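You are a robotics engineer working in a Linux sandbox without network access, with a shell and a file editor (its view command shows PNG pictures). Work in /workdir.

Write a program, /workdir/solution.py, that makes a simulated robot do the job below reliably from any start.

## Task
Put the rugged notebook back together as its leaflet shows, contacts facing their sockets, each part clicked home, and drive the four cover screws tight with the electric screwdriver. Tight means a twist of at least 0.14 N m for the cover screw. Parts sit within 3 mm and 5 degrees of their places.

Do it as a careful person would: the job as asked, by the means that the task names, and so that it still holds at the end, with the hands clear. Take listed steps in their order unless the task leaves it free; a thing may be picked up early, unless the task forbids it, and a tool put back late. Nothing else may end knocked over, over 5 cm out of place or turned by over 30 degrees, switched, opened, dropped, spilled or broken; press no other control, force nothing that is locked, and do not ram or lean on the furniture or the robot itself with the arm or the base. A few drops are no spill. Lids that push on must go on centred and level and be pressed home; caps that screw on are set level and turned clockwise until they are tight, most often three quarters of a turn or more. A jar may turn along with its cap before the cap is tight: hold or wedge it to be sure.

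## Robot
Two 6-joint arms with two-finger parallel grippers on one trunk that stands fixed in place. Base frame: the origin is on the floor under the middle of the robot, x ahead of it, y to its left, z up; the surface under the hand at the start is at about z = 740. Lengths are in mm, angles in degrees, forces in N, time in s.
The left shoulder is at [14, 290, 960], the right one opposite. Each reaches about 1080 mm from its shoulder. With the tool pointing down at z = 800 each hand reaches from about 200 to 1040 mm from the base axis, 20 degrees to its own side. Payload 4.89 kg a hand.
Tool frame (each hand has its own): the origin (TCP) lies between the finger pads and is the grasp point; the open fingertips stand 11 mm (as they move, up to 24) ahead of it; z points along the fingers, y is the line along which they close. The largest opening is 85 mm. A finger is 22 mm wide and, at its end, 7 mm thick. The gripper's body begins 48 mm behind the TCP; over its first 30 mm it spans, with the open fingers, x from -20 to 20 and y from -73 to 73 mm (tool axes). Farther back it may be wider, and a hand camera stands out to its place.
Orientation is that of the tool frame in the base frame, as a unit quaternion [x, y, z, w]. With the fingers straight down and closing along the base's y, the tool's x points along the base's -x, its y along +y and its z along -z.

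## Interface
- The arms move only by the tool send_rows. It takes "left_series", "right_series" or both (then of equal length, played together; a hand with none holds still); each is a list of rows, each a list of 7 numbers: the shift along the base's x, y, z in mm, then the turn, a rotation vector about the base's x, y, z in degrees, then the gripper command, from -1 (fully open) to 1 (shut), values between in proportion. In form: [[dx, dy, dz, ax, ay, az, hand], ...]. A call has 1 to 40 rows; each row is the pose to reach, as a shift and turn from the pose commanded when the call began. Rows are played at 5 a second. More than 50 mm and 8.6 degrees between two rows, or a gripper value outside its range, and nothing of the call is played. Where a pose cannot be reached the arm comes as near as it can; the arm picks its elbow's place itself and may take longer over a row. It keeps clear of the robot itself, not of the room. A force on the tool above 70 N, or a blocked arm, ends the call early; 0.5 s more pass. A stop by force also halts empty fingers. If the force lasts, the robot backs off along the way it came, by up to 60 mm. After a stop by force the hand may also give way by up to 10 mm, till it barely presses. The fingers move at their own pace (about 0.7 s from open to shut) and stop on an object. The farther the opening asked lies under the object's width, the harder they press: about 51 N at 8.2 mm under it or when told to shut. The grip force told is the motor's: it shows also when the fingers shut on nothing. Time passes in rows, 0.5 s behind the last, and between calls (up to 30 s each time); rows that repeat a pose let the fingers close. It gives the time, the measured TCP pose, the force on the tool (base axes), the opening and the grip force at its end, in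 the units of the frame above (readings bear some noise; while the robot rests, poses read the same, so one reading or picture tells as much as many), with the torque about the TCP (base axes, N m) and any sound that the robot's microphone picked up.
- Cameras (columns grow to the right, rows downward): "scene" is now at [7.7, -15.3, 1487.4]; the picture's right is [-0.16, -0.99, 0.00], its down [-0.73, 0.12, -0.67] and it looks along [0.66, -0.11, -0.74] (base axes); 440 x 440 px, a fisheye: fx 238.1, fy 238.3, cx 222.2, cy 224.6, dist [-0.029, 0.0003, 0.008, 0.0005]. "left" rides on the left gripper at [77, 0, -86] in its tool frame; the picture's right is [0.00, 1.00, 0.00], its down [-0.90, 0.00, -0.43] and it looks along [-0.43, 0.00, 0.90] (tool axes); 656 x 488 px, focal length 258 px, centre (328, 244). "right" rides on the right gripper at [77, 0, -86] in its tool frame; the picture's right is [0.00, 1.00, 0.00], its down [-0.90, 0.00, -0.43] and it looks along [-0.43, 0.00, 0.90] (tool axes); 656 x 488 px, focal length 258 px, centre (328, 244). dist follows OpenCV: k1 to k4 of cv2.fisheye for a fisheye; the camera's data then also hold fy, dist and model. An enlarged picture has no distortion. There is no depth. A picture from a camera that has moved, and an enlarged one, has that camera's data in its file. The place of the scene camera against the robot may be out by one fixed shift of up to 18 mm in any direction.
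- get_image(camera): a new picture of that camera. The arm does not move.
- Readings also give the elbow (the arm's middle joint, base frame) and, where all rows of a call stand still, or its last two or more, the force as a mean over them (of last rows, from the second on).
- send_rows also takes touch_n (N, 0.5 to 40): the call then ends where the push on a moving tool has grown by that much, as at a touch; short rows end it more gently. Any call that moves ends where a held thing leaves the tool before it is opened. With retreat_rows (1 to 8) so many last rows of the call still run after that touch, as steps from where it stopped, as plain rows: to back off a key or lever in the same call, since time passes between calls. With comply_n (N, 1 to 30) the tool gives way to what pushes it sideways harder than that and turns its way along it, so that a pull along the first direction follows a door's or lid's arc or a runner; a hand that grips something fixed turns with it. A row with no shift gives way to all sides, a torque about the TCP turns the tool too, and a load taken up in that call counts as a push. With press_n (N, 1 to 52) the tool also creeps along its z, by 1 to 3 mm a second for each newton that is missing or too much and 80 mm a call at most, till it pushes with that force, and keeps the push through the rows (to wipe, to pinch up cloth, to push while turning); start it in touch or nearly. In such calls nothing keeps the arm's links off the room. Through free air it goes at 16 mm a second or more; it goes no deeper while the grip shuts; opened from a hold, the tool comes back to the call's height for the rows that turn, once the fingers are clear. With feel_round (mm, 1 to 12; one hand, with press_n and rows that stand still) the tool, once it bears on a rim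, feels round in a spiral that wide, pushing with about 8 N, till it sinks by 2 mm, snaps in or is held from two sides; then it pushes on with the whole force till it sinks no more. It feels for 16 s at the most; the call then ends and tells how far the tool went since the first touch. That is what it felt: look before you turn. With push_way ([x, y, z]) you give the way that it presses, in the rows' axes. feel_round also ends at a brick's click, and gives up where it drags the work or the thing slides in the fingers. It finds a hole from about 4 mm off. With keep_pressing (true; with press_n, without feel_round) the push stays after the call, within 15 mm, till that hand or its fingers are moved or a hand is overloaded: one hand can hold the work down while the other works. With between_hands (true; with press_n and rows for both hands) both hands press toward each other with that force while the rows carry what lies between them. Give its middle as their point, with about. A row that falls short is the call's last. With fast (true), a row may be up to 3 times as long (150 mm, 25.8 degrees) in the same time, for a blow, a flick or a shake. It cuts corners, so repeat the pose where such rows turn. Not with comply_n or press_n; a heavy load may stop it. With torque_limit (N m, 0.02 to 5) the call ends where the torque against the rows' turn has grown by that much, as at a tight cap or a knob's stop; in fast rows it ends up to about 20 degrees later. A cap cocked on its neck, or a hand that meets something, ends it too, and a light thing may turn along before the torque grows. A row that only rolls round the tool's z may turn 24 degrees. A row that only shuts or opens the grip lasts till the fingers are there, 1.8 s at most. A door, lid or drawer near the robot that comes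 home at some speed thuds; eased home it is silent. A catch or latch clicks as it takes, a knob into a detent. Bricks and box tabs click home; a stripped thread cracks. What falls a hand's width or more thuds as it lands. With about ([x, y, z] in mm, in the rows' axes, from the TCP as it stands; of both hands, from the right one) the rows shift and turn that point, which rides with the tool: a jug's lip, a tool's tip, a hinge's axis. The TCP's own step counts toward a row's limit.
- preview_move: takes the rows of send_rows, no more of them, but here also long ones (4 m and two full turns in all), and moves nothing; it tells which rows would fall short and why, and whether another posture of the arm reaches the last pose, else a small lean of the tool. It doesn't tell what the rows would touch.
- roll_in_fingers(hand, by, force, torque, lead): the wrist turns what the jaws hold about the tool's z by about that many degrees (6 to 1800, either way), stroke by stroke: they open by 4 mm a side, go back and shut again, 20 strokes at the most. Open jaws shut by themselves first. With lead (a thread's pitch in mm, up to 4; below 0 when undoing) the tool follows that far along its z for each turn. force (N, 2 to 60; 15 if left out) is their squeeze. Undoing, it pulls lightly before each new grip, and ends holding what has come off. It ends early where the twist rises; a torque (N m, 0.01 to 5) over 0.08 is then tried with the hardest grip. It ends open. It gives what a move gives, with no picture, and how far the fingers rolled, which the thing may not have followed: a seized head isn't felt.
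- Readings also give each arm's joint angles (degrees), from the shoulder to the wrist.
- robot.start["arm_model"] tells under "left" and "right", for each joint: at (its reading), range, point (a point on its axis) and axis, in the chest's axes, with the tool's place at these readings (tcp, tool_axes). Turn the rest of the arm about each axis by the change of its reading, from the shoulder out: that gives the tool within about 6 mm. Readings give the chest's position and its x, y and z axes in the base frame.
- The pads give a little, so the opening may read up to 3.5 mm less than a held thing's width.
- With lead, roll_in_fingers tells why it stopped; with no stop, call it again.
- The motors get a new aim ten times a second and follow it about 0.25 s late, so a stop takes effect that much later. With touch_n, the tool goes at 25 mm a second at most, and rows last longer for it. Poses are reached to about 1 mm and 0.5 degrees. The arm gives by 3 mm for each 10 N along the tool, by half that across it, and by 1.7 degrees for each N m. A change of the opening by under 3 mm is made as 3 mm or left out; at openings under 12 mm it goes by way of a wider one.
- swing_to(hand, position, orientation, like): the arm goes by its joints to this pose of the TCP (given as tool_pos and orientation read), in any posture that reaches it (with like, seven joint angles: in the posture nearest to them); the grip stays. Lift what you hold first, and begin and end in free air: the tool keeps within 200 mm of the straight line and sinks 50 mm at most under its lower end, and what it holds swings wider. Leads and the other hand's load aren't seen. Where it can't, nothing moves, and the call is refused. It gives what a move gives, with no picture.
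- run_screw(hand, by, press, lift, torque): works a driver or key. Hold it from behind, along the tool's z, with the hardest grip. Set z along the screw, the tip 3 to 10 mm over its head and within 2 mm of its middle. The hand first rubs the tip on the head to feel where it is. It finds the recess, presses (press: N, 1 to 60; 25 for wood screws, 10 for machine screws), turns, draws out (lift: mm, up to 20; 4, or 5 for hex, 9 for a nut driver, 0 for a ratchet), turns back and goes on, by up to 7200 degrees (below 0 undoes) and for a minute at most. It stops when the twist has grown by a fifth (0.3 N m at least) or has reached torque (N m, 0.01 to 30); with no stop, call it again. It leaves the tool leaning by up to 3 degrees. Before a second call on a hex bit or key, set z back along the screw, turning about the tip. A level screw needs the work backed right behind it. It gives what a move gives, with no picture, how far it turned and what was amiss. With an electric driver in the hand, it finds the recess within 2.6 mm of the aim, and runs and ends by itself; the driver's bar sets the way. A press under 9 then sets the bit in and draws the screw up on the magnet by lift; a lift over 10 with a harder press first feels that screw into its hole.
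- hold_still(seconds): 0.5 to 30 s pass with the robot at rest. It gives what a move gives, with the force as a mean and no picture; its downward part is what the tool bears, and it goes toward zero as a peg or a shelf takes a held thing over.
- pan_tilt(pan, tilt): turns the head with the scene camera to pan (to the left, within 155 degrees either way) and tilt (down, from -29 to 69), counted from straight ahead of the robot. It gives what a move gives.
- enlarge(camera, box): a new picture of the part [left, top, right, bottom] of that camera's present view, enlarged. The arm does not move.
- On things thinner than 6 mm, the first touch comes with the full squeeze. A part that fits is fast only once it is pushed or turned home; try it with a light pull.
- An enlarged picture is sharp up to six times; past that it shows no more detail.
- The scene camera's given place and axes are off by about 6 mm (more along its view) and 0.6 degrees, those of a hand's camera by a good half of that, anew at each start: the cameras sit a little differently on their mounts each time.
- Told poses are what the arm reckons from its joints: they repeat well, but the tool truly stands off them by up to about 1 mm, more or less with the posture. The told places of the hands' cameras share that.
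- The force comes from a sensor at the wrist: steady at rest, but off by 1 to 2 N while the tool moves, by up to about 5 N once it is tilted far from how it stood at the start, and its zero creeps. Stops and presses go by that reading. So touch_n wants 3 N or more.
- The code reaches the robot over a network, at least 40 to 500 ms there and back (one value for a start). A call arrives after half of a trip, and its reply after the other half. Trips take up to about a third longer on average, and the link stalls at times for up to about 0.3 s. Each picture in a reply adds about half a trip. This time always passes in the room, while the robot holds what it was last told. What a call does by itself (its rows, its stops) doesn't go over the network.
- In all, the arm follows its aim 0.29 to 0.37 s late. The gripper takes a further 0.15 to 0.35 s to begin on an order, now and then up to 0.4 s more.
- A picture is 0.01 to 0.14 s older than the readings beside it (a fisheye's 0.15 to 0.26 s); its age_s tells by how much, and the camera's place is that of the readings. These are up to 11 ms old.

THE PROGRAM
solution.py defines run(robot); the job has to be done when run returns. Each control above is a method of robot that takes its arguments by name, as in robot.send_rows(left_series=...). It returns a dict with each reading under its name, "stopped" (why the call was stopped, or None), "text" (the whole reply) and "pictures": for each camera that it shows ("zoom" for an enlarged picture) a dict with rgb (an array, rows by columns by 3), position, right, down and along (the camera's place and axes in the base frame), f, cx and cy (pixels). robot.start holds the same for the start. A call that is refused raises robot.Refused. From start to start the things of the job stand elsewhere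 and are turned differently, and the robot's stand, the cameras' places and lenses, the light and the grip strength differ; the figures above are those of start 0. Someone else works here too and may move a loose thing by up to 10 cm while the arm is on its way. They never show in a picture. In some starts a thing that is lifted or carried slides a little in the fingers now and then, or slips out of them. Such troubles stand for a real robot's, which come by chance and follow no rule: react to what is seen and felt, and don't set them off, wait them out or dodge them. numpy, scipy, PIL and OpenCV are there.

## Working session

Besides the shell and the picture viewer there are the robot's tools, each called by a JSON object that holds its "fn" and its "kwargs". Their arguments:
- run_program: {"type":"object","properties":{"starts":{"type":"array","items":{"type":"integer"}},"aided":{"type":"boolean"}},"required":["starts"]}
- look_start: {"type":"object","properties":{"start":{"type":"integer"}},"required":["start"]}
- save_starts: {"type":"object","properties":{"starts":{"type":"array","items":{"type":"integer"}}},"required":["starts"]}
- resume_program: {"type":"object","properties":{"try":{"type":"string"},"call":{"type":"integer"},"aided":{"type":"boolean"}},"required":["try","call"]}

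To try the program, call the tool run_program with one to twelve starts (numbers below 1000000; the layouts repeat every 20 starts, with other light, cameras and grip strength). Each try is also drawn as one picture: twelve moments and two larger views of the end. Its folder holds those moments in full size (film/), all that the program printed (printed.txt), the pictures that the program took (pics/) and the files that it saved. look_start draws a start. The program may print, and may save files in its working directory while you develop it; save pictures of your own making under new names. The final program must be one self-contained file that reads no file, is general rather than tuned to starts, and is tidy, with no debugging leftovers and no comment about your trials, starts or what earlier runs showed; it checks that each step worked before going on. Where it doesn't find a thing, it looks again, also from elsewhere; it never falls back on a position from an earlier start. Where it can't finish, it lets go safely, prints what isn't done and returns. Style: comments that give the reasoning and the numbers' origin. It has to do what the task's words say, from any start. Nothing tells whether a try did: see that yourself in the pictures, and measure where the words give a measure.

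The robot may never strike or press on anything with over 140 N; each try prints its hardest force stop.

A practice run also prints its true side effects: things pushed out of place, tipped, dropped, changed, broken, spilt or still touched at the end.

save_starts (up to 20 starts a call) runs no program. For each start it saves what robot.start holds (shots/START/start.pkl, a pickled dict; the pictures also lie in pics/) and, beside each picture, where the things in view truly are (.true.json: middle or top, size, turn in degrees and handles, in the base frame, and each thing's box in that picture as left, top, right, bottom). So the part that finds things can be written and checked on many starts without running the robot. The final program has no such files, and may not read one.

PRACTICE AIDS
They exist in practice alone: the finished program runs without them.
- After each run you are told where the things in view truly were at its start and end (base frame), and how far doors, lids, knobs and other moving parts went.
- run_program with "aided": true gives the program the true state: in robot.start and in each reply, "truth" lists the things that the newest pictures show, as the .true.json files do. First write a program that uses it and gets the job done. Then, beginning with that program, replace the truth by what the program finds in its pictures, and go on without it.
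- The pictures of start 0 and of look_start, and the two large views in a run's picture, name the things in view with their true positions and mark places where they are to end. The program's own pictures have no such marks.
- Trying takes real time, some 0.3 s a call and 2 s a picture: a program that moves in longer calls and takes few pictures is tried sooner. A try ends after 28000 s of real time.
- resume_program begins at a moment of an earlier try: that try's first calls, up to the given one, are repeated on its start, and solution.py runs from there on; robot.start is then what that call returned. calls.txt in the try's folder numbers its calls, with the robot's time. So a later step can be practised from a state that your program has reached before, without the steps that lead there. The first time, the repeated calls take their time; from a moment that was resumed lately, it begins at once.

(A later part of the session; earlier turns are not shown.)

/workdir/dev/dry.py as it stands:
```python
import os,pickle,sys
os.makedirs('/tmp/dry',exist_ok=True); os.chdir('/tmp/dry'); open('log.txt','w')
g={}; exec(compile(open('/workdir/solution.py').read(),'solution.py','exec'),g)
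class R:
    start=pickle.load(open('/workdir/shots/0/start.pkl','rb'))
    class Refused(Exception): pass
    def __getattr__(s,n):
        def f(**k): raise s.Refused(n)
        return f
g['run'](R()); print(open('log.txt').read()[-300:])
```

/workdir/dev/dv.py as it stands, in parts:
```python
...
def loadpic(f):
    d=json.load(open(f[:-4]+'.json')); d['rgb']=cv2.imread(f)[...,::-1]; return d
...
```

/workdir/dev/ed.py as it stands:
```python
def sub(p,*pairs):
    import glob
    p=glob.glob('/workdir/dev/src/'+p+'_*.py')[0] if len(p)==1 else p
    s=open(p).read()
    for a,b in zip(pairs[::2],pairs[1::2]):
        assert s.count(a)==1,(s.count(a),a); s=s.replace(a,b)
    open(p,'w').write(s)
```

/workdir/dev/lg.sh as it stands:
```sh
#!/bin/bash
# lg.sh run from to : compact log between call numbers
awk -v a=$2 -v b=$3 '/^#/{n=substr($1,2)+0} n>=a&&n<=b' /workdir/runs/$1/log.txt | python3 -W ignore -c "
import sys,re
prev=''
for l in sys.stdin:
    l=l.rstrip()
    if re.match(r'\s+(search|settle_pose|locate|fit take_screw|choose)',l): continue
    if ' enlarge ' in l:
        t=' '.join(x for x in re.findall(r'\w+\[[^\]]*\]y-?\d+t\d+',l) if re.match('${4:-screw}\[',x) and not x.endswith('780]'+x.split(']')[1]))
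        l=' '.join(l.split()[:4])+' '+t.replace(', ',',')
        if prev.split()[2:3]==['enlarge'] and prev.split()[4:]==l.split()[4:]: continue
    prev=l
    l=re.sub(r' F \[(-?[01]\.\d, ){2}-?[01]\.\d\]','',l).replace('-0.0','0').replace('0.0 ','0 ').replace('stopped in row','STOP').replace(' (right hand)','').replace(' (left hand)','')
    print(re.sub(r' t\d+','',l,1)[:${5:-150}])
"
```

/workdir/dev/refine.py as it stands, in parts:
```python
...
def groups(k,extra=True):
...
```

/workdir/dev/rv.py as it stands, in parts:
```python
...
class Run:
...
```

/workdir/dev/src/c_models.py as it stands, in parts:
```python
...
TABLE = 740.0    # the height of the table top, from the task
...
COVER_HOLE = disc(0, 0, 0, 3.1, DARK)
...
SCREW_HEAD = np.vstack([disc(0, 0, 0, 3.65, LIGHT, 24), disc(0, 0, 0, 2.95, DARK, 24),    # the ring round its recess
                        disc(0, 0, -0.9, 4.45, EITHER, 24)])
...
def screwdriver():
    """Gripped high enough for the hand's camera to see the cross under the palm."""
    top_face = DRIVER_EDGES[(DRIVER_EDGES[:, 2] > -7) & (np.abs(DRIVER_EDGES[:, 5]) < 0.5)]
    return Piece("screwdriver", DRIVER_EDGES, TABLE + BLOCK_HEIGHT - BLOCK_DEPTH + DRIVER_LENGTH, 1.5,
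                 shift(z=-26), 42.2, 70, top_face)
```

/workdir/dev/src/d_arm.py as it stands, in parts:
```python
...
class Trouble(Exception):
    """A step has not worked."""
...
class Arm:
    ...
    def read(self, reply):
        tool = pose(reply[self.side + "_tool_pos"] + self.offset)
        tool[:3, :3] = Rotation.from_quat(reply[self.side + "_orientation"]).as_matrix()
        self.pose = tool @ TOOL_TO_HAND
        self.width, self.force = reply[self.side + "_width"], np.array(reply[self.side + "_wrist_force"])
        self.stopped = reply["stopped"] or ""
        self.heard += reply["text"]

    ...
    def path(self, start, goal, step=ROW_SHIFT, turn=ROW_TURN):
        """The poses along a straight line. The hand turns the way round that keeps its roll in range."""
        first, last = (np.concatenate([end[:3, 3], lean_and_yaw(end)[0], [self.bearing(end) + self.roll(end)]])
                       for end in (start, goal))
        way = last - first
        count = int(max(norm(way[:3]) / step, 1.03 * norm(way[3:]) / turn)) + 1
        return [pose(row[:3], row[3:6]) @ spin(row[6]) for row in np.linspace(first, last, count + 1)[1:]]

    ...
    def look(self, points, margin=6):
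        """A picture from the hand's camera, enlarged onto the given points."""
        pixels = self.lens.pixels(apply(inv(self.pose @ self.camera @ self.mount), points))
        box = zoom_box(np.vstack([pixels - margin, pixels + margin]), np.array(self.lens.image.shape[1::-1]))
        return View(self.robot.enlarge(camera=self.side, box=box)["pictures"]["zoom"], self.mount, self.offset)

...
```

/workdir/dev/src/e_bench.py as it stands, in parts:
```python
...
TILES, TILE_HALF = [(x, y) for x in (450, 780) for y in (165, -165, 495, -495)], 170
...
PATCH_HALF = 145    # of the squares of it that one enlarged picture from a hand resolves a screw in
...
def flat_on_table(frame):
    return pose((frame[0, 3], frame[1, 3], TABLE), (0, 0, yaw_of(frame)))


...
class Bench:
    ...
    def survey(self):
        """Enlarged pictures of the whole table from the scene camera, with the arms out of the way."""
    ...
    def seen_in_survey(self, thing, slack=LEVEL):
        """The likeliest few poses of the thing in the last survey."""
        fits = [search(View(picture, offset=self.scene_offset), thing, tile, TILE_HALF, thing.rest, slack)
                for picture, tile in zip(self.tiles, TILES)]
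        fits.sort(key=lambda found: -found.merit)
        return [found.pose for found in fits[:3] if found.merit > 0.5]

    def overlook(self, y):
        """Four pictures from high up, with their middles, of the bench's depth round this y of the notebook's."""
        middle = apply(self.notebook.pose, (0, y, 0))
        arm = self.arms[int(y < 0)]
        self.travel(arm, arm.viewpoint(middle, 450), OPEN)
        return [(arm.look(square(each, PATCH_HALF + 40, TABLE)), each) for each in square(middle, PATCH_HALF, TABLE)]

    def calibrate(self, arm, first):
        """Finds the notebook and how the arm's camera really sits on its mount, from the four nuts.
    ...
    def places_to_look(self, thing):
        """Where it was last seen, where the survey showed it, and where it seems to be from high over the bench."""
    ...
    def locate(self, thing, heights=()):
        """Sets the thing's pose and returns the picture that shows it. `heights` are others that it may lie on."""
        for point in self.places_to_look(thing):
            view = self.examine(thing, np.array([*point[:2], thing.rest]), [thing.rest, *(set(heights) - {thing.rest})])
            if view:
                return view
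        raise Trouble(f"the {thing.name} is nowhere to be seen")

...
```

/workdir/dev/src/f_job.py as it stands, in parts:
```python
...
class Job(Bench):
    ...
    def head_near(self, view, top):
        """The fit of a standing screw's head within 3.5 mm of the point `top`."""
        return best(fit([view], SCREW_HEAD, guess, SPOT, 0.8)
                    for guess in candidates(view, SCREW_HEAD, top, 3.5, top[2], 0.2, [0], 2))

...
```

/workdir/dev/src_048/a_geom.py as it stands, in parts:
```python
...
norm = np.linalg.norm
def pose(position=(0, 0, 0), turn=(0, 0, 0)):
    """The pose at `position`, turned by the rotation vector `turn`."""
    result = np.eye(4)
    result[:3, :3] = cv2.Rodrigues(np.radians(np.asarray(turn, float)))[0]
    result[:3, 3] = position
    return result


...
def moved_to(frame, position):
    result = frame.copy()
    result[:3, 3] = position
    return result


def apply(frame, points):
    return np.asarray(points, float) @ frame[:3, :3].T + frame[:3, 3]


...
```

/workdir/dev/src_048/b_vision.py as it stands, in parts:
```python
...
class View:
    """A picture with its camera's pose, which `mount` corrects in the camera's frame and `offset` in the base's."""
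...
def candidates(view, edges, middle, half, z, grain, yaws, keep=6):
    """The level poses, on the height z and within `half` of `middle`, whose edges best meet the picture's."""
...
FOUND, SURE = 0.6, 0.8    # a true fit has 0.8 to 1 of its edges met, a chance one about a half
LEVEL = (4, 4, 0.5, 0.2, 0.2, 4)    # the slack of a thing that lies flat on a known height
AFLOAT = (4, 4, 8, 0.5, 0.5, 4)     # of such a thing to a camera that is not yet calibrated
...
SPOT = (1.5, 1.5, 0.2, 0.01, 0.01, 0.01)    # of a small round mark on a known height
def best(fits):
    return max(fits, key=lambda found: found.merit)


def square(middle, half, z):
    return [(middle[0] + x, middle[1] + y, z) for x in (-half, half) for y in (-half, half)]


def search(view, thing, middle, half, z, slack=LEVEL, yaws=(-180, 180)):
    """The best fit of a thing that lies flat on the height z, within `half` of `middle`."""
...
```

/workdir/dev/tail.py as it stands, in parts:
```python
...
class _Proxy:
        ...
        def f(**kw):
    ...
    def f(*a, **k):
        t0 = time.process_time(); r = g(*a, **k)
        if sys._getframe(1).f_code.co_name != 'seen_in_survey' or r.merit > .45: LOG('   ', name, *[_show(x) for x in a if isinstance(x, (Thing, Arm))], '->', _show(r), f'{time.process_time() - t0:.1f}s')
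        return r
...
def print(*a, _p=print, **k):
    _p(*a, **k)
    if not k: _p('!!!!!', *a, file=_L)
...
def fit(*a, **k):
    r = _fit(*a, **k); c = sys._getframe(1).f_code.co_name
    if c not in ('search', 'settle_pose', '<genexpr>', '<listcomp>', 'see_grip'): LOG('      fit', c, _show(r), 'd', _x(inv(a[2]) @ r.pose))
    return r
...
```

```bash
cd /workdir && cat > /tmp/t5.py <<'E'
exec(open('/workdir/dev/rv.py').read())
drv=screwdriver()
seen=set()
for d in sorted(glob.glob('/workdir/runs/056_*')+glob.glob('/workdir/runs/04[0-8]_*')+glob.glob('/workdir/runs/03[1-9]_*'))[::-1]:
    s=d.split('start')[1]
    if s in seen: continue
    try: R=Run(os.path.basename(d))
    except Exception as e: continue
    ns=[n for n,(i,l) in R.calls.items() if ' enlarge scene' in l][:8]
    if len(ns)<8 or ns[0]>8: continue
    seen.add(s); T='\n'.join(R.L)
    z=float(re.search(r'seen_in_survey notebook -> \(\[\S+ \S+ (\S+)',T).group(1))
    fs=sorted([search(View(loadpic(R.files[n]),offset=(0,0,TABLE-z)),drv,t,TILE_HALF+30,drv.rest,LEVEL) for n,t in zip(ns,TILES)],key=lambda f:-f.merit)
    far=[f for f in fs if norm(f.position-fs[0].position)>40]
    m=re.search(r'search screwdriver@.*Fit\(([-\d.]+) ([-\d.]+)',T)
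    tr=np.array(m.groups(),float) if m else np.array([922,-222.])
    print(s,round(z-TABLE),round(fs[0].merit,2),np.round(fs[0].position[:2]-tr),round(far[0].merit,2),end=' | ')
E
timeout 550 python3 /tmp/t5.py
```

```text
123 29 0.83 [-4.  8.] 0.22 | 122 10 0.73 [-1. -8.] 0.27 | 121 14 0.78 [15. -5.] 0.23 | 120 5 0.75 [-0. -6.] 0.24 | 119 17 0.76 [ 9. 11.] 0.23 | 118 29 0.75 [ 2. -9.] 0.28 | 117 26 0.74 [-3. -7.] 0.21 | 116 3 0.8 [ 5. -3.] 0.25 | 115 9 0.92 [ 8. -8.] 0.31 | 114 2 0.78 [ 0. -3.] 0.22 | 113 4 0.72 [-5. -8.] 0.21 | 112 10 0.83 [2. 4.] 0.28 | 111 17 0.79 [  5. -11.] 0.22 | 110 14 0.75 [-4. -2.] 0.32 | 109 20 0.9 [-4. -5.] 0.37 | 108 12 0.75 [-4.  4.] 0.2 | 107 22 0.78 [-8. -4.] 0.25 | 106 9 0.72 [ 3. -4.] 0.29 | 105 2 0.82 [ 7. -6.] 0.2 | 104 9 0.88 [-1. -0.] 0.29 | 103 14 0.85 [ 8. -2.] 0.23 | 102 16 0.76 [-4.  3.] 0.24 | 101 14 0.8 [ -2. -15.] 0.28 | 100 11 0.74 [ 2. -0.] 0.26 | 37 20 0.77 [-5. -1.] 0.29 | 32 3 0.94 [-9. -1.] 0.33 | 31 22 0.78 [-6.  5.] 0.22 | 30 14 0.78 [-3.  0.] 0.19 | 29 14 0.86 [-7.  1.] 0.34 | 24 16 0.72 [-2.  0.] 0.26 | 22 12 0.76 [  1. -14.] 0.25 | 20 8 0.75 [-19.   5.] 0.29 | 38 7 0.74 [10. -2.] 0.28 | 36 9 0.78 [10.  6.] 0.22 | 35 30 0.84 [ 6. -8.] 0.28 | 34 15 0.66 [-4.  1.] 0.27 | 33 21 0.74 [ 11. -13.] 0.22 | 28 15 0.73 [-1.  4.] 0.22 | 10 11 0.79 [6. 4.] 0.33 | 6 18 0.7 [ 0. 10.] 0.19 | 3 22 0.85 [3. 8.] 0.22 | 27 17 0.65 [12. 10.] 0.26 | 26 16 0.7 [2. 5.] 0.22 | 25 13 0.84 [1. 3.] 0.24 | 21 12 0.83 [3. 0.] 0.24 | 15 6 0.94 [ 2. -4.] 0.37 | 11 12 0.73 [-5. -3.] 0.19 | 9 6 0.82 [-6.  2.] 0.23 | 5 22 0.83 [1. 4.] 0.22 | 2 13 0.76 [10.  2.] 0.25 | 17 19 0.77 [-2.  4.] 0.2 | 16 6 0.78 [-1. -1.] 0.26 | 14 16 0.67 [-6. -3.] 0.24 | 13 8 0.72 [-9. -3.] 0.22 | 1 13 0.81 [-11.   4.] 0.28 | 8 17 0.79 [-12.  15.] 0.22 | 7 -7 0.63 [13.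  9.] 0.24 | 4 19 0.79 [ 3. -7.] 0.28 | 12 -1 0.92 [ 0. -3.] 0.32 | 0 21 0.76 [3. 7.] 0.23 | 43 11 0.83 [9. 1.] 0.2 | 23 25 0.84 [-2.  5.] 0.23 | 19 10 0.78 [ 5. -1.] 0.24 | 18 1 0.65 [15. -3.] 0.25 | 
```

```bash
cd /workdir && cp -r dev/src dev/src_056 && cat > /tmp/e.py <<'E'
import sys; sys.path.insert(0,'/workdir/dev')
from ed import sub
sub('e','''        self.tiles = []

    # -- Getting''','''        self.head_poses = itertools.cycle(((0, 50), (-15, 42), (15, 42), (0, 58)))    # pan and tilt, a new one each try
        self.tiles = []

    # -- Getting''',
'''        fits = [search(View(picture, offset=self.scene_offset), thing, tile, TILE_HALF, thing.rest, slack)
''','''        fits = [search(View(picture, offset=self.scene_offset), thing, tile, TILE_HALF + 30, thing.rest, slack)
''',
'''    def overlook(self, y):
        """Four pictures from high up, with their middles, of the bench's depth round this y of the notebook's."""
        middle = apply(self.notebook.pose, (0, y, 0))
''','''    def overlook(self, y, z=TABLE):
        """Four pictures from high up, with their middles, of the bench's depth round this y of the notebook's."""
        middle = apply(self.notebook.pose, (0, y, z - TABLE))
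''',
'''square(each, PATCH_HALF + 40, TABLE)), each) for each in square(middle, PATCH_HALF, TABLE)]''',
'''square(each, PATCH_HALF + 40, z)), each) for each in square(middle, PATCH_HALF, z)]''',
'''        self.robot.pan_tilt(pan=0, tilt=50)
        self.survey()
        notebooks, drivers = (self.seen_in_survey(thing, AFLOAT) for thing in (self.notebook, self.driver))
        if not notebooks or not drivers:
            raise Trouble("the notebook or the screwdriver is not in sight")
        self.notebook.pose = flat_on_table(notebooks[0])
        self.upright = np.array([*drivers[0][:2, 3], self.driver.rest])
        for arm in self.arms[::-1]:
            self.calibrate(arm, arm is self.arms[1])
        error = (self.notebook.pose - notebooks[0])[:3, 3]
        self.scene_offset, self.driver.pose = self.scene_offset + error, pose(error) @ drivers[0]
        self.locate(self.driver)
''','''        pan, tilt = next(self.head_poses)
        self.robot.pan_tilt(pan=pan, tilt=tilt)
        self.survey()
        notebooks = self.seen_in_survey(self.notebook, AFLOAT)
        if not notebooks:
            raise Trouble("the notebook is not in sight")
        # It lies on the table, which tells how far the scene camera's height is out.
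        self.notebook.pose = from_afar = flat_on_table(notebooks[0])
        self.scene_offset += (from_afar - notebooks[0])[:3, 3]
        self.upright = next(self.places_to_look(self.driver), None)
        if self.upright is None:
            raise Trouble("the screwdriver is not in sight")
        for arm in self.arms[::-1]:
            self.calibrate(arm, arm is self.arms[1])
        self.scene_offset += (self.notebook.pose - from_afar)[:3, 3]
        self.locate(self.driver)
''',
'''in self.overlook(y)]''','''in self.overlook(y, thing.rest)]''')
sub('b','''def settle_pose(''','''def spot_near(view, edges, point):
    """The best fit of a small round mark, a screw's head or its hole, within 3.5 mm of the point."""
    return best(fit([view], edges, guess, SPOT, 0.8)
                for guess in candidates(view, edges, point, 3.5, point[2], 0.2, [0], 2))


def settle_pose(''')
sub('f','''    def head_near(self, view, top):
        """The fit of a standing screw's head within 3.5 mm of the point `top`."""
        return best(fit([view], SCREW_HEAD, guess, SPOT, 0.8)
                    for guess in candidates(view, SCREW_HEAD, top, 3.5, top[2], 0.2, [0], 2))

''','',
'''self.head_near(arm.look(square(top, 12, top[2])), top).score''','''spot_near(arm.look(square(top, 12, top[2])), SCREW_HEAD, top).score''',
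'''self.head_near(view, top)''','''spot_near(view, SCREW_HEAD, top)''',
'''self.head_near(arm.look(square(top, 12, top[2])), top)
''','''spot_near(arm.look(square(top, 12, top[2])), SCREW_HEAD, top)
''',
'''        found = fit([arm.look(square(mouth[:3, 3], 12, mouth[2, 3]))], COVER_HOLE, mouth, SPOT, 2.5)
        if found.score < 0.7:
            raise Trouble("the screw's hole does not show")
        hand = found.pose @ holding
''','''        found = spot_near(arm.look(square(mouth[:3, 3], 12, mouth[2, 3])), COVER_HOLE, mouth[:3, 3])
        if found.score < FOUND:
            raise Trouble("the screw's hole does not show")
        hand = moved_to(mouth, found.position) @ holding
''')
E
python3 /tmp/e.py; awk 'length>120' dev/src/*.py; grep -n "head_near\|overlook\|seen_in_survey\|scene_offset" dev/tail.py dev/st.py dev/lg.sh; cat dev/tail.py; cat dev/build.py; cat dev/src/a_geom.py
```

```text
dev/tail.py:38:        if sys._getframe(1).f_code.co_name != 'seen_in_survey' or r.merit > .45: LOG('   ', name, *[_show(x) for x in a if isinstance(x, (Thing, Arm))], '->', _show(r), f'{time.process_time() - t0:.1f}s')


# ---------------- development logging (not part of the final program) ----------------
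import sys, pickle, time, traceback, os, copy
cv2.setNumThreads(1)
_L = open('log.txt', 'a', buffering=1)
def LOG(*a): print(*a, file=_L)
def _x(T): return ' '.join(f'{v:.1f}' for v in np.r_[T[:3, 3], lean_and_yaw(T)[0][:2], yaw_of(T)])
OFF = {}
class _Proxy:
    def __init__(s, r): s.r = r; s.start = r.start; s.Refused = r.Refused; s.n = 0; s.t = 0; s.truth = {}
    def __getattr__(s, name):
        def f(**kw):
            r = getattr(s.r, name)(**kw); s.n += 1; s.t = r.get('t', s.t)
            for t in r.get('truth') or []:
                if 'size' in t and t['name'] != 'cover screw': s.truth[t['name']] = t
            if name in ('enlarge', 'get_image'):
                T = [f"{t['name'].split()[-1]}{[int(c) for c in t['centre']]}y{t.get('yaw'):.0f}t{t.get('tilt'):.0f}" for t in r.get('truth') or [] if 'size' in t and t['name'].split()[-1] in ('module','disk','pack','drive','cover','screw','screwdriver')]
                LOG(f'#{s.n} t{s.t:.0f}', name, kw.get('camera'), kw.get('box'), *(T if kw.get('camera') != 'scene' else [])); return r
            h = kw.get('hand') or ('left' if 'left_series' in kw else 'right')
            rows = kw.get(h + '_series'); opt = {k: v for k, v in kw.items() if not k.endswith('series') and k != 'hand'}
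            T = pose(r[h + '_tool_pos'] + OFF.get(h, np.zeros(3))); T[:3, :3] = Rotation.from_quat(r[h + '_orientation']).as_matrix()
            extra = [l[:200] for l in r['text'].split('\n') if not l.startswith(('left_', 'right_', 'chest', 'head', 't:', 'stopped', 'truth', 'stops so far')) and 'joints allow' not in l]
            LOG(f'#{s.n} t{s.t:.0f}', h[0], name if not rows else f'r{len(rows)}', opt or '', '[' + _x(T @ TOOL_TO_HAND) + ']', 'F', r[h + '_wrist_force'], 'w', r[h + '_width'], (r['stopped'] or '')[:70 + 200 * ('limit' in (r['stopped'] or ''))], extra or '')
            return r
        return f
def _show(v):
    if isinstance(v, np.ndarray): return '[' + _x(v) + ']' if v.shape == (4, 4) else str(np.round(v, 1)) if v.size < 8 else ''
    if isinstance(v, Fit): return f'Fit({_x(v.pose)} s{v.score:.2f} v{v.seen:.2f})'
    if isinstance(v, Thing): return v.name + ('' if v.pose is None else '@' + _x(v.pose))
    if isinstance(v, Arm): return v.side
    if isinstance(v, (tuple, list)): return '(' + ','.join(_show(x) for x in v) + ')'
    return str(v) if isinstance(v, (int, float, str, bool, type(None))) else ''
def _wrap(owner, name):
    g = owner[name] if isinstance(owner, dict) else getattr(owner, name)
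    def f(*a, **k):
        t0 = time.process_time(); r = g(*a, **k)
        if sys._getframe(1).f_code.co_name != 'seen_in_survey' or r.merit > .45: LOG('   ', name, *[_show(x) for x in a if isinstance(x, (Thing, Arm))], '->', _show(r), f'{time.process_time() - t0:.1f}s')
        return r
    if isinstance(owner, dict): owner[name] = f
    else: setattr(owner, name, f)
for _n in ('search', 'settle_pose'): _wrap(globals(), _n)
for _n in DEV_WRAP: _wrap(Job, _n)
_sg = Arm.see_grip
def _see_grip(a):
    g = a.grip; r = _sg(a); LOG('    true_grip', a.side, a.load.name, '->', _show(a.grip), f's{r:.2f} d', _x(inv(a.grip) @ g)); return r
Arm.see_grip = _see_grip
def print(*a, _p=print, **k):
    _p(*a, **k)
    if not k: _p('!!!!!', *a, file=_L)
_fit = fit
def fit(*a, **k):
    r = _fit(*a, **k); c = sys._getframe(1).f_code.co_name
    if c not in ('search', 'settle_pose', '<genexpr>', '<listcomp>', 'see_grip'): LOG('      fit', c, _show(r), 'd', _x(inv(a[2]) @ r.pose))
    return r
if RESUME:
    _ai = Arm.__init__
    def _init(a, robot, side):
        s0 = pickle.load(open('/workdir/shots/0/start.pkl', 'rb')); now = robot.start
        j = __import__('json').load(open(os.path.dirname(RESUME) + f'/pics/000_{side}.json'))
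        robot.start = s0; _ai(a, robot, side); robot.start = now; a.read(now); a.aim = a.pose
        a.lens.focal = j['f']; a.lens.centre = np.array([j['cx'], j['cy']]) - .5
    Arm.__init__ = _init
_steps = Job.steps
def _state(job):
    return dict(mounts=[a.mount for a in job.arms], offsets=[a.offset for a in job.arms], things={k: v.pose for k, v in vars(job).items() if isinstance(v, Thing)}, parts=[p.pose for p in job.parts],
                plain={k: v for k, v in vars(job).items() if not isinstance(v, Thing) and k not in ('robot', 'arms', 'parts', 'get_bearings', 'undisturbed', 'asides', 'bare_places')}, opening=[a.opening for a in job.arms], aim=[a.aim for a in job.arms])
def _dev_steps(job):
    first = 0
    if RESUME:
        st = pickle.load(open(RESUME, 'rb')); first = st['k']; job.robot.n = st['n']
        for a, m, o, aim, f in zip(job.arms, st['mounts'], st['opening'], st['aim'], st['offsets']): a.correct(m, f); a.opening, a.aim = o, aim; OFF[a.side] = a.offset
        for k, v in st['things'].items(): getattr(job, k).pose = v
        for p, v in zip(job.parts, st['parts']): p.pose = v
        vars(job).update(st['plain'])
        if first > 5: job.notebook.edges = job.notebook.outline = CLOSED_NOTEBOOK_EDGES
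    for k, (words, step, args) in enumerate(_steps(job)):
        if k < first or k >= STOP: continue
        def f(*a, k=k, words=words, step=step):
            LOG('=====', k, words, 'call', job.robot.n); st = _state(job)
            pickle.dump(dict(st, k=k, n=job.robot.n), open(f'state{job.robot.n}.pkl', 'wb'))
            step(*a)
            OFF.update({a.side: a.offset for a in job.arms})
            if k == 0: LOG('offsets', *[np.round(a.offset, 1) for a in job.arms], 'mounts', *[np.round(np.r_[a.mount[:3, 3], rotation_vector(a.mount)], 2) for a in job.arms], 'N', _x(job.notebook.pose))
        if k == 0: job.get_bearings = f
        yield words, f, args
Job.steps = _dev_steps
_run = run
def run(robot):
    p = _Proxy(robot)
    try: _run(p)
    except Exception: LOG(traceback.format_exc()); print(traceback.format_exc()[-600:])
    LOG('END t', p.t, 'cpu', time.process_time())
import glob,sys
src=''.join(open(f).read() for f in sorted(glob.glob('/workdir/dev/src/*.py')))
a=dict(x.split('=',1) for x in sys.argv[1:] if '=' in x)
if 'final' not in sys.argv:
    src+=f"\nRESUME={a.get('resume')!r}\nSTOP={a.get('stop',99)}\nDEV_WRAP=[n for n in ('choose','see_notebook','screw_in_hole','seen_in_survey','calibrate','locate','head_near','find_fallen_screw','roomiest','topple','move_into_the_open','lay_on_cover','set_down') if hasattr(Job,n)]\n"+open('/workdir/dev/tail.py').read()
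    if 'extra' in a: src+=open(a['extra']).read()
open('/workdir/solution.py','w').write(src); compile(src,'solution.py','exec'); print(src.count('\n'),'lines')
"""Puts the rugged notebook back together and screws its base cover down.

The leaflet's order is: memory module, hard disk, battery, optical drive, base cover, four screws.
The head's camera tells roughly where things lie; the hands' cameras, calibrated on the notebook's
brass nuts, tell it to some tenths of a mm; the last few mm of every approach are felt. Each step is
checked by sound or sight, and begun anew with a fresh look if anything has slipped or been moved.
"""
import itertools

import cv2
import numpy as np
from scipy.optimize import least_squares
from scipy.spatial.transform import Rotation

# ----------------------------------------------------------------------------------------------
# Rigid poses, as 4 x 4 matrices (mm, degrees)
# ----------------------------------------------------------------------------------------------

inv = np.linalg.inv
norm = np.linalg.norm


def pose(position=(0, 0, 0), turn=(0, 0, 0)):
    """The pose at `position`, turned by the rotation vector `turn`."""
    result = np.eye(4)
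    result[:3, :3] = cv2.Rodrigues(np.radians(np.asarray(turn, float)))[0]
    result[:3, 3] = position
    return result


def shift(x=0.0, y=0.0, z=0.0):
    return pose((x, y, z))


def spin(degrees):
    return pose(turn=(0, 0, degrees))


def moved_to(frame, position):
    result = frame.copy()
    result[:3, 3] = position
    return result


def apply(frame, points):
    return np.asarray(points, float) @ frame[:3, :3].T + frame[:3, 3]


def rotation_vector(frame):
    return Rotation.from_matrix(frame[:3, :3]).as_rotvec(degrees=True)


def lean_and_yaw(frame):
    """Splits a turn into a yaw about the vertical and then a lean about a level axis."""
    up = frame[:3, 2]
    axis = np.cross((0, 0, 1), up)
    lean = axis / max(norm(axis), 1e-9) * np.degrees(np.arctan2(norm(axis), up[2]))
    level = pose(turn=-lean) @ frame
    return lean, np.degrees(np.arctan2(level[1, 0], level[0, 0]))


def tilt_of(frame):
    return norm(lean_and_yaw(frame)[0])


def yaw_of(frame):
    return lean_and_yaw(frame)[1]


def wrap(degrees, period=360.0):
    return (degrees + period / 2) % period - period / 2


def unit(vector):
    return vector / np.maximum(norm(vector, axis=-1, keepdims=True), 1e-9)
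```

```bash
cd /workdir && sed -i "s/'asides', 'bare_places')/'asides', 'bare_places', 'head_poses')/" dev/tail.py && cat > dev/x/nodriver.py <<'E'

_sis = Job.seen_in_survey
Job.seen_in_survey = lambda job, thing, *a: [] if thing is job.driver else _sis(job, thing, *a)
E
python3 dev/build.py stop=1 extra=dev/x/nodriver.py && python3 dev/dry.py | tail -2
```

```text
1621 lines
END t 0 cpu 0.504601335
```

{"fn": "run_program", "kwargs": {"starts": [118,7,12]}}

```text
start 118: the program ran to its end; ended at 73 s after 48 calls; force stops 0; side effects: none; picture: runs/057_start118/film.png
truly, at the start (base frame, mm): short memory module middle [887.0, 90.0, 756.0], turned -97.0 degrees; tabbed hard disk middle [863.0, -39.0, 749.0], turned 92.0 degrees; flat battery pack middle [568.0, 158.0, 748.0], turned -74.0 degrees; modular optical drive middle [706.0, 149.0, 771.0], turned 174.0 degrees; vented base cover middle [689.0, -432.0, 747.0], turned -177.0 degrees; cover screw middle [878.0, -366.0, 752.0], turned -90.0 degrees; cover screw middle [877.0, -396.0, 752.0], turned -90.0 degrees; cover screw middle [877.0, -426.0, 752.0], turned -90.0 degrees; foam block middle [707.0, 152.0, 749.0], turned -96.0 degrees; rugged notebook middle [690.0, -120.0, 765.0], turned -90.0 degrees; foam rib middle [887.0, 90.0, 747.0], turned -97.0 degrees; cooler fan middle [640.0, 405.0, 748.0], turned -90.0 degrees
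truly, at the end (base frame, mm): short memory module middle [887.0, 90.0, 756.0], turned -97.0 degrees; tabbed hard disk middle [863.0, -39.0, 749.0], turned 92.0 degrees; flat battery pack middle [568.0, 158.0, 748.0], turned -74.0 degrees; modular optical drive middle [706.0, 149.0, 771.0], turned 174.0 degrees; vented base cover middle [689.0, -432.0, 747.0], turned -177.0 degrees; cover screw middle [878.0, -366.0, 752.0], turned -90.0 degrees; cover screw middle [877.0, -396.0, 752.0], turned -90.0 degrees; cover screw middle [877.0, -426.0, 752.0], turned -90.0 degrees; boot stick middle [570.0, 460.0, 767.0], turned -90.0 degrees; processor middle [580.0, 560.0, 755.0], turned -90.0 degrees; processor rest middle [580.0, 560.0, 746.0], turned -90.0 degrees; stick holder middle [570.0, 460.0, 747.0], turned -90.0 degrees; thumb nut middle [650.0, 555.0, 755.0], turned -90.0 degrees; thumb nut middle [650.0, 500.0, 755.0], turned -90.0 degrees; cooler fan middle [640.0, 405.0, 748.0], turned -90.0 degrees; long memory module middle [780.0, 548.0, 765.0], turned -90.0 degrees
truly, parts that move: way bar (green end pushed in: it drives in; red: o slides from -5 (shut) to 5 (open) mm: 5 at the start, 5 to 5 on the way, 5 at the end; electric cross screwdriver shaft turns from 0 (shut) to 360 (open) degrees: 0 at the start, 0 to 0 on the way, 0 at the end
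The notebook is back together.

start 7: the program ran to its end; ended at 73 s after 49 calls; force stops 0; side effects: none; picture: runs/057_start7/film.png
truly, at the start (base frame, mm): short memory module middle [673.0, 323.0, 756.0], turned -70.0 degrees; tabbed hard disk middle [642.0, 462.0, 749.0], turned -97.0 degrees; flat battery pack middle [381.0, 441.0, 748.0], turned 89.0 degrees; modular optical drive middle [498.0, 405.0, 771.0], turned -173.0 degrees; vented base cover middle [442.0, -250.0, 747.0], turned -12.0 degrees; cover screw middle [670.0, -97.0, 752.0], turned -105.0 degrees; cover screw middle [662.0, -126.0, 752.0], turned -105.0 degrees; cover screw middle [654.0, -155.0, 752.0], turned -105.0 degrees; cover screw middle [647.0, -184.0, 752.0], turned -105.0 degrees; foam rib middle [673.0, 323.0, 747.0], turned -70.0 degrees; leaflet middle [834.0, 267.0, 873.0], turned -91.0 degrees; blue screw stand middle [658.0, -140.0, 745.0], turned -105.0 degrees; electric cross screwdriver middle [674.0, 103.0, 899.0], turned -90.0 degrees; heat sink middle [580.0, 605.0, 760.0], turned -90.0 degrees; way bar (green end pushed in: it drives in; red: o middle [670.0, 103.0, 848.0], slid to 5.0 (shut -5.0, open 5.0); rugged notebook middle [490.0, 80.0, 765.0], turned -90.0 degrees
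truly, at the end (base frame, mm): short memory module middle [673.0, 323.0, 756.0], turned -70.0 degrees; tabbed hard disk middle [642.0, 462.0, 749.0], turned -97.0 degrees; flat battery pack middle [381.0, 441.0, 748.0], turned 89.0 degrees; modular optical drive middle [498.0, 405.0, 771.0], turned -173.0 degrees; vented base cover middle [442.0, -250.0, 747.0], turned -12.0 degrees; cover screw middle [670.0, -97.0, 752.0], turned -105.0 degrees; cover screw middle [654.0, -155.0, 752.0], turned -105.0 degrees; cover screw middle [647.0, -184.0, 752.0], turned -105.0 degrees; cooler fan middle [440.0, 605.0, 748.0], turned -90.0 degrees; stick holder middle [370.0, 660.0, 747.0], turned -90.0 degrees; heat sink middle [580.0, 605.0, 760.0], turned -90.0 degrees; long memory module middle [580.0, 696.0, 765.0], turned -90.0 degrees; yellow power lead middle [590.0, -505.0, 743.0]; long memory module middle [580.0, 722.0, 765.0], turned -90.0 degrees; long memory module middle [580.0, 748.0, 765.0], turned -90.0 degrees; memory holder middle [580.0, 735.0, 746.0], turned -90.0 degrees
truly, parts that move: way bar (green end pushed in: it drives in; red: o slides from -5 (shut) to 5 (open) mm: 5 at the start, 5 to 5 on the way, 5 at the end; electric cross screwdriver shaft turns from 0 (shut) to 360 (open) degrees: 0 at the start, 0 to 0 on the way, 0 at the end
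The notebook is back together.

start 12: the program ran to its end; ended at 77 s after 48 calls; force stops 0; side effects: none; picture: runs/057_start12/film.png
truly, at the start (base frame, mm): short memory module middle [832.0, 208.0, 756.0], turned -97.0 degrees; tabbed hard disk middle [845.0, 306.0, 749.0], turned -92.0 degrees; flat battery pack middle [587.0, 380.0, 748.0], turned -93.0 degrees; modular optical drive middle [704.0, 271.0, 771.0], turned -176.0 degrees; vented base cover middle [655.0, -326.0, 747.0], turned -82.0 degrees; foam block middle [703.0, 274.0, 749.0], turned -86.0 degrees; rugged notebook middle [690.0, -20.0, 765.0], turned -90.0 degrees; electric cross screwdriver middle [909.0, -97.0, 899.0], turned -97.0 degrees; way bar (green end pushed in: it drives in; red: o middle [904.0, -97.0, 848.0], slid to 5.0 (shut -5.0, open 5.0); foam rib middle [832.0, 208.0, 747.0], turned -97.0 degrees; electric cross screwdriver shaft middle [909.0, -97.0, 795.0], turned to 0.0 degrees (shut 0.0, open 360.0); tool block middle [910.0, -97.0, 775.0], turned -97.0 degrees
truly, at the end (base frame, mm): short memory module middle [832.0, 208.0, 756.0], turned -97.0 degrees; tabbed hard disk middle [845.0, 306.0, 749.0], turned -92.0 degrees; flat battery pack middle [587.0, 380.0, 748.0], turned -93.0 degrees; modular optical drive middle [704.0, 271.0, 771.0], turned -176.0 degrees; vented base cover middle [655.0, -326.0, 747.0], turned -82.0 degrees; cover screw middle [945.0, -200.0, 752.0], turned -95.0 degrees; cover screw middle [942.0, -230.0, 752.0], turned -95.0 degrees; boot stick middle [570.0, 560.0, 767.0], turned -90.0 degrees; stick holder middle [570.0, 560.0, 747.0], turned -90.0 degrees; processor middle [580.0, 660.0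, 755.0], turned -90.0 degrees; processor rest middle [580.0, 660.0, 746.0], turned -90.0 degrees; thumb nut middle [650.0, 600.0, 755.0], turned -90.0 degrees; cooler fan middle [640.0, 505.0, 748.0], turned -90.0 degrees; thumb nut middle [650.0, 655.0, 755.0], turned -90.0 degrees
truly, parts that move: way bar (green end pushed in: it drives in; red: o slides from -5 (shut) to 5 (open) mm: 5 at the start, 5 to 5 on the way, 5 at the end; electric cross screwdriver shaft turns from 0 (shut) to 360 (open) degrees: 0 at the start, 0 to 0 on the way, 0 at the end
The notebook is back together.
```

```bash
cd /workdir && for s in 118 7 12; do echo == $s; grep -n "screwdriver\|!!!" runs/057_start$s/log.txt | cut -c1-150 | head -12; sed -n '/enlarge scene/d;p' runs/057_start$s/log.txt | sed -n 7,9p | cut -c1-150; done
```

```text
== 118
1:===== 0 finding the notebook and the screwdriver call 0
21:    search screwdriver -> Fit(696.8 -430.7 963.0 0.1 0.0 -87.0 s0.11 v1.00) 0.1s
22:    search screwdriver -> Fit(645.9 -213.0 990.8 1.2 -0.7 -93.7 s0.32 v1.00) 0.1s
23:    search screwdriver -> Fit(944.7 -624.2 969.6 0.1 -0.2 -39.3 s0.17 v1.00) 0.1s
24:    search screwdriver -> Fit(929.2 -223.0 955.5 -0.2 0.4 91.1 s0.84 v1.00) 0.1s
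56:    search screwdriver -> Fit(639.3 -368.5 966.7 -0.0 0.0 -176.7 s0.05 v1.00) 0.1s
57:    search screwdriver -> Fit(642.4 -208.8 997.3 0.9 -0.8 -95.0 s0.27 v1.00) 0.1s
58:    search screwdriver -> Fit(784.6 -383.4 965.1 -0.0 -0.0 89.8 s0.15 v1.00) 0.1s
59:    search screwdriver -> Fit(928.0 -219.1 957.8 -0.3 1.1 -89.2 s0.74 v1.00) 0.1s
62:    search screwdriver -> Fit(922.5 -221.3 965.4 -0.1 -0.3 -179.9 s0.89 v1.00) 0.1s
63:    settle_pose screwdriver -> Fit(922.5 -221.3 965.2 -0.1 -0.3 -179.9 s0.89 v1.00) 0.0s
64:    locate screwdriver@922.5 -221.3 965.2 -0.1 -0.3 -179.9 ->  0.8s
    seen_in_survey notebook -> ([688.3 -190.5 768.9 -0.1 -0.5 -0.6]) 2.6s
#13 t15 r r11  [696.7 -330.7 1329.2 0.2 -0.6 0.0] F [-0.6, -0.2, -0.3] w 85.3  
#14 t15 enlarge right [0, 0, 459, 342]
== 7
1:===== 0 finding the notebook and the screwdriver call 0
22:    search screwdriver -> Fit(457.1 -240.3 967.7 -0.0 0.0 -88.5 s0.07 v1.00) 0.1s
23:    search screwdriver -> Fit(482.5 19.3 964.1 0.1 -2.4 0.3 s0.40 v1.00) 0.1s
24:    search screwdriver -> Fit(574.4 -149.9 959.3 -2.0 0.7 165.1 s0.21 v1.00) 0.1s
25:    search screwdriver -> Fit(670.1 105.1 968.3 -0.4 0.1 -179.3 s1.00 v1.00) 0.1s
57:    search screwdriver -> Fit(372.1 -253.0 992.2 -0.6 -0.0 0.3 s0.16 v1.00) 0.1s
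58:    search screwdriver -> Fit(446.1 -11.2 1000.5 1.3 0.2 89.9 s0.32 v1.00) 0.1s
59:    search screwdriver -> Fit(744.6 -419.3 973.5 0.2 -0.3 139.9 s0.17 v1.00) 0.1s
60:    search screwdriver -> Fit(673.5 104.1 966.3 -0.4 -0.2 -179.2 s1.00 v1.00) 0.1s
64:    search screwdriver -> Fit(674.5 103.2 965.9 0.0 -0.3 -89.6 s0.89 v1.00) 0.1s
65:    settle_pose screwdriver -> Fit(674.5 103.2 966.0 0.0 -0.3 -89.6 s0.89 v1.00) 0.0s
66:    locate screwdriver@674.5 103.2 966.0 0.0 -0.3 -89.6 ->  0.8s
    search notebook -> Fit(498.4 22.8 741.2 0.0 0.6 0.4 s0.99 v0.34) 0.3s
    seen_in_survey notebook -> ([504.5 22.6 733.4 0.2 -0.2 0.4]) 2.6s
#13 t15 r r13  [518.6 -117.3 1328.8 0.0 0.0 0.0] F [0.1, -0.3, -0.1] w 85.3  
== 12
1:===== 0 finding the notebook and the screwdriver call 0
22:    search screwdriver -> Fit(674.6 -245.2 968.5 -0.0 -0.0 -74.9 s0.09 v1.00) 0.1s
23:    search screwdriver -> Fit(642.8 -112.7 986.4 -0.1 -1.0 87.5 s0.25 v1.00) 0.1s
24:    search screwdriver -> Fit(945.4 -526.0 967.2 0.1 -0.1 -128.0 s0.17 v1.00) 0.1s
25:    search screwdriver -> Fit(913.0 -98.4 960.6 -0.4 -0.2 -8.2 s1.00 v1.00) 0.1s
57:    search screwdriver -> Fit(672.7 -243.3 966.8 0.0 0.0 -170.1 s0.07 v1.00) 0.2s
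58:    search screwdriver -> Fit(640.4 -107.7 980.4 -0.8 -0.5 -176.8 s0.29 v1.00) 0.1s
59:    search screwdriver -> Fit(819.3 -260.0 971.5 -0.0 -0.3 175.4 s0.12 v1.00) 0.1s
60:    search screwdriver -> Fit(910.5 -97.2 963.8 -0.4 0.0 -8.0 s0.99 v1.00) 0.1s
63:    search screwdriver -> Fit(908.9 -98.0 965.9 -0.0 -0.1 -6.5 s0.86 v1.00) 0.1s
64:    settle_pose screwdriver -> Fit(908.9 -98.0 965.9 -0.0 -0.2 -6.5 s0.86 v1.00) 0.0s
65:    locate screwdriver@908.9 -98.0 965.9 -0.0 -0.2 -6.5 ->  0.8s
    search notebook -> Fit(652.6 -326.7 705.8 0.2 0.2 7.8 s0.56 v0.57) 0.3s
    seen_in_survey notebook -> ([691.3 -89.3 738.8 -0.1 0.4 -0.1]) 2.6s
#13 t16 r r12  [687.9 -233.5 1329.1 0.7 -2.8 -0.2] F [-0.3, -0.2, -0.2] w 85.2  
```

```bash
cd /workdir && python3 dev/build.py && python3 dev/dry.py | tail -2
```

```text
1618 lines
END t 0 cpu 0.529111011
```

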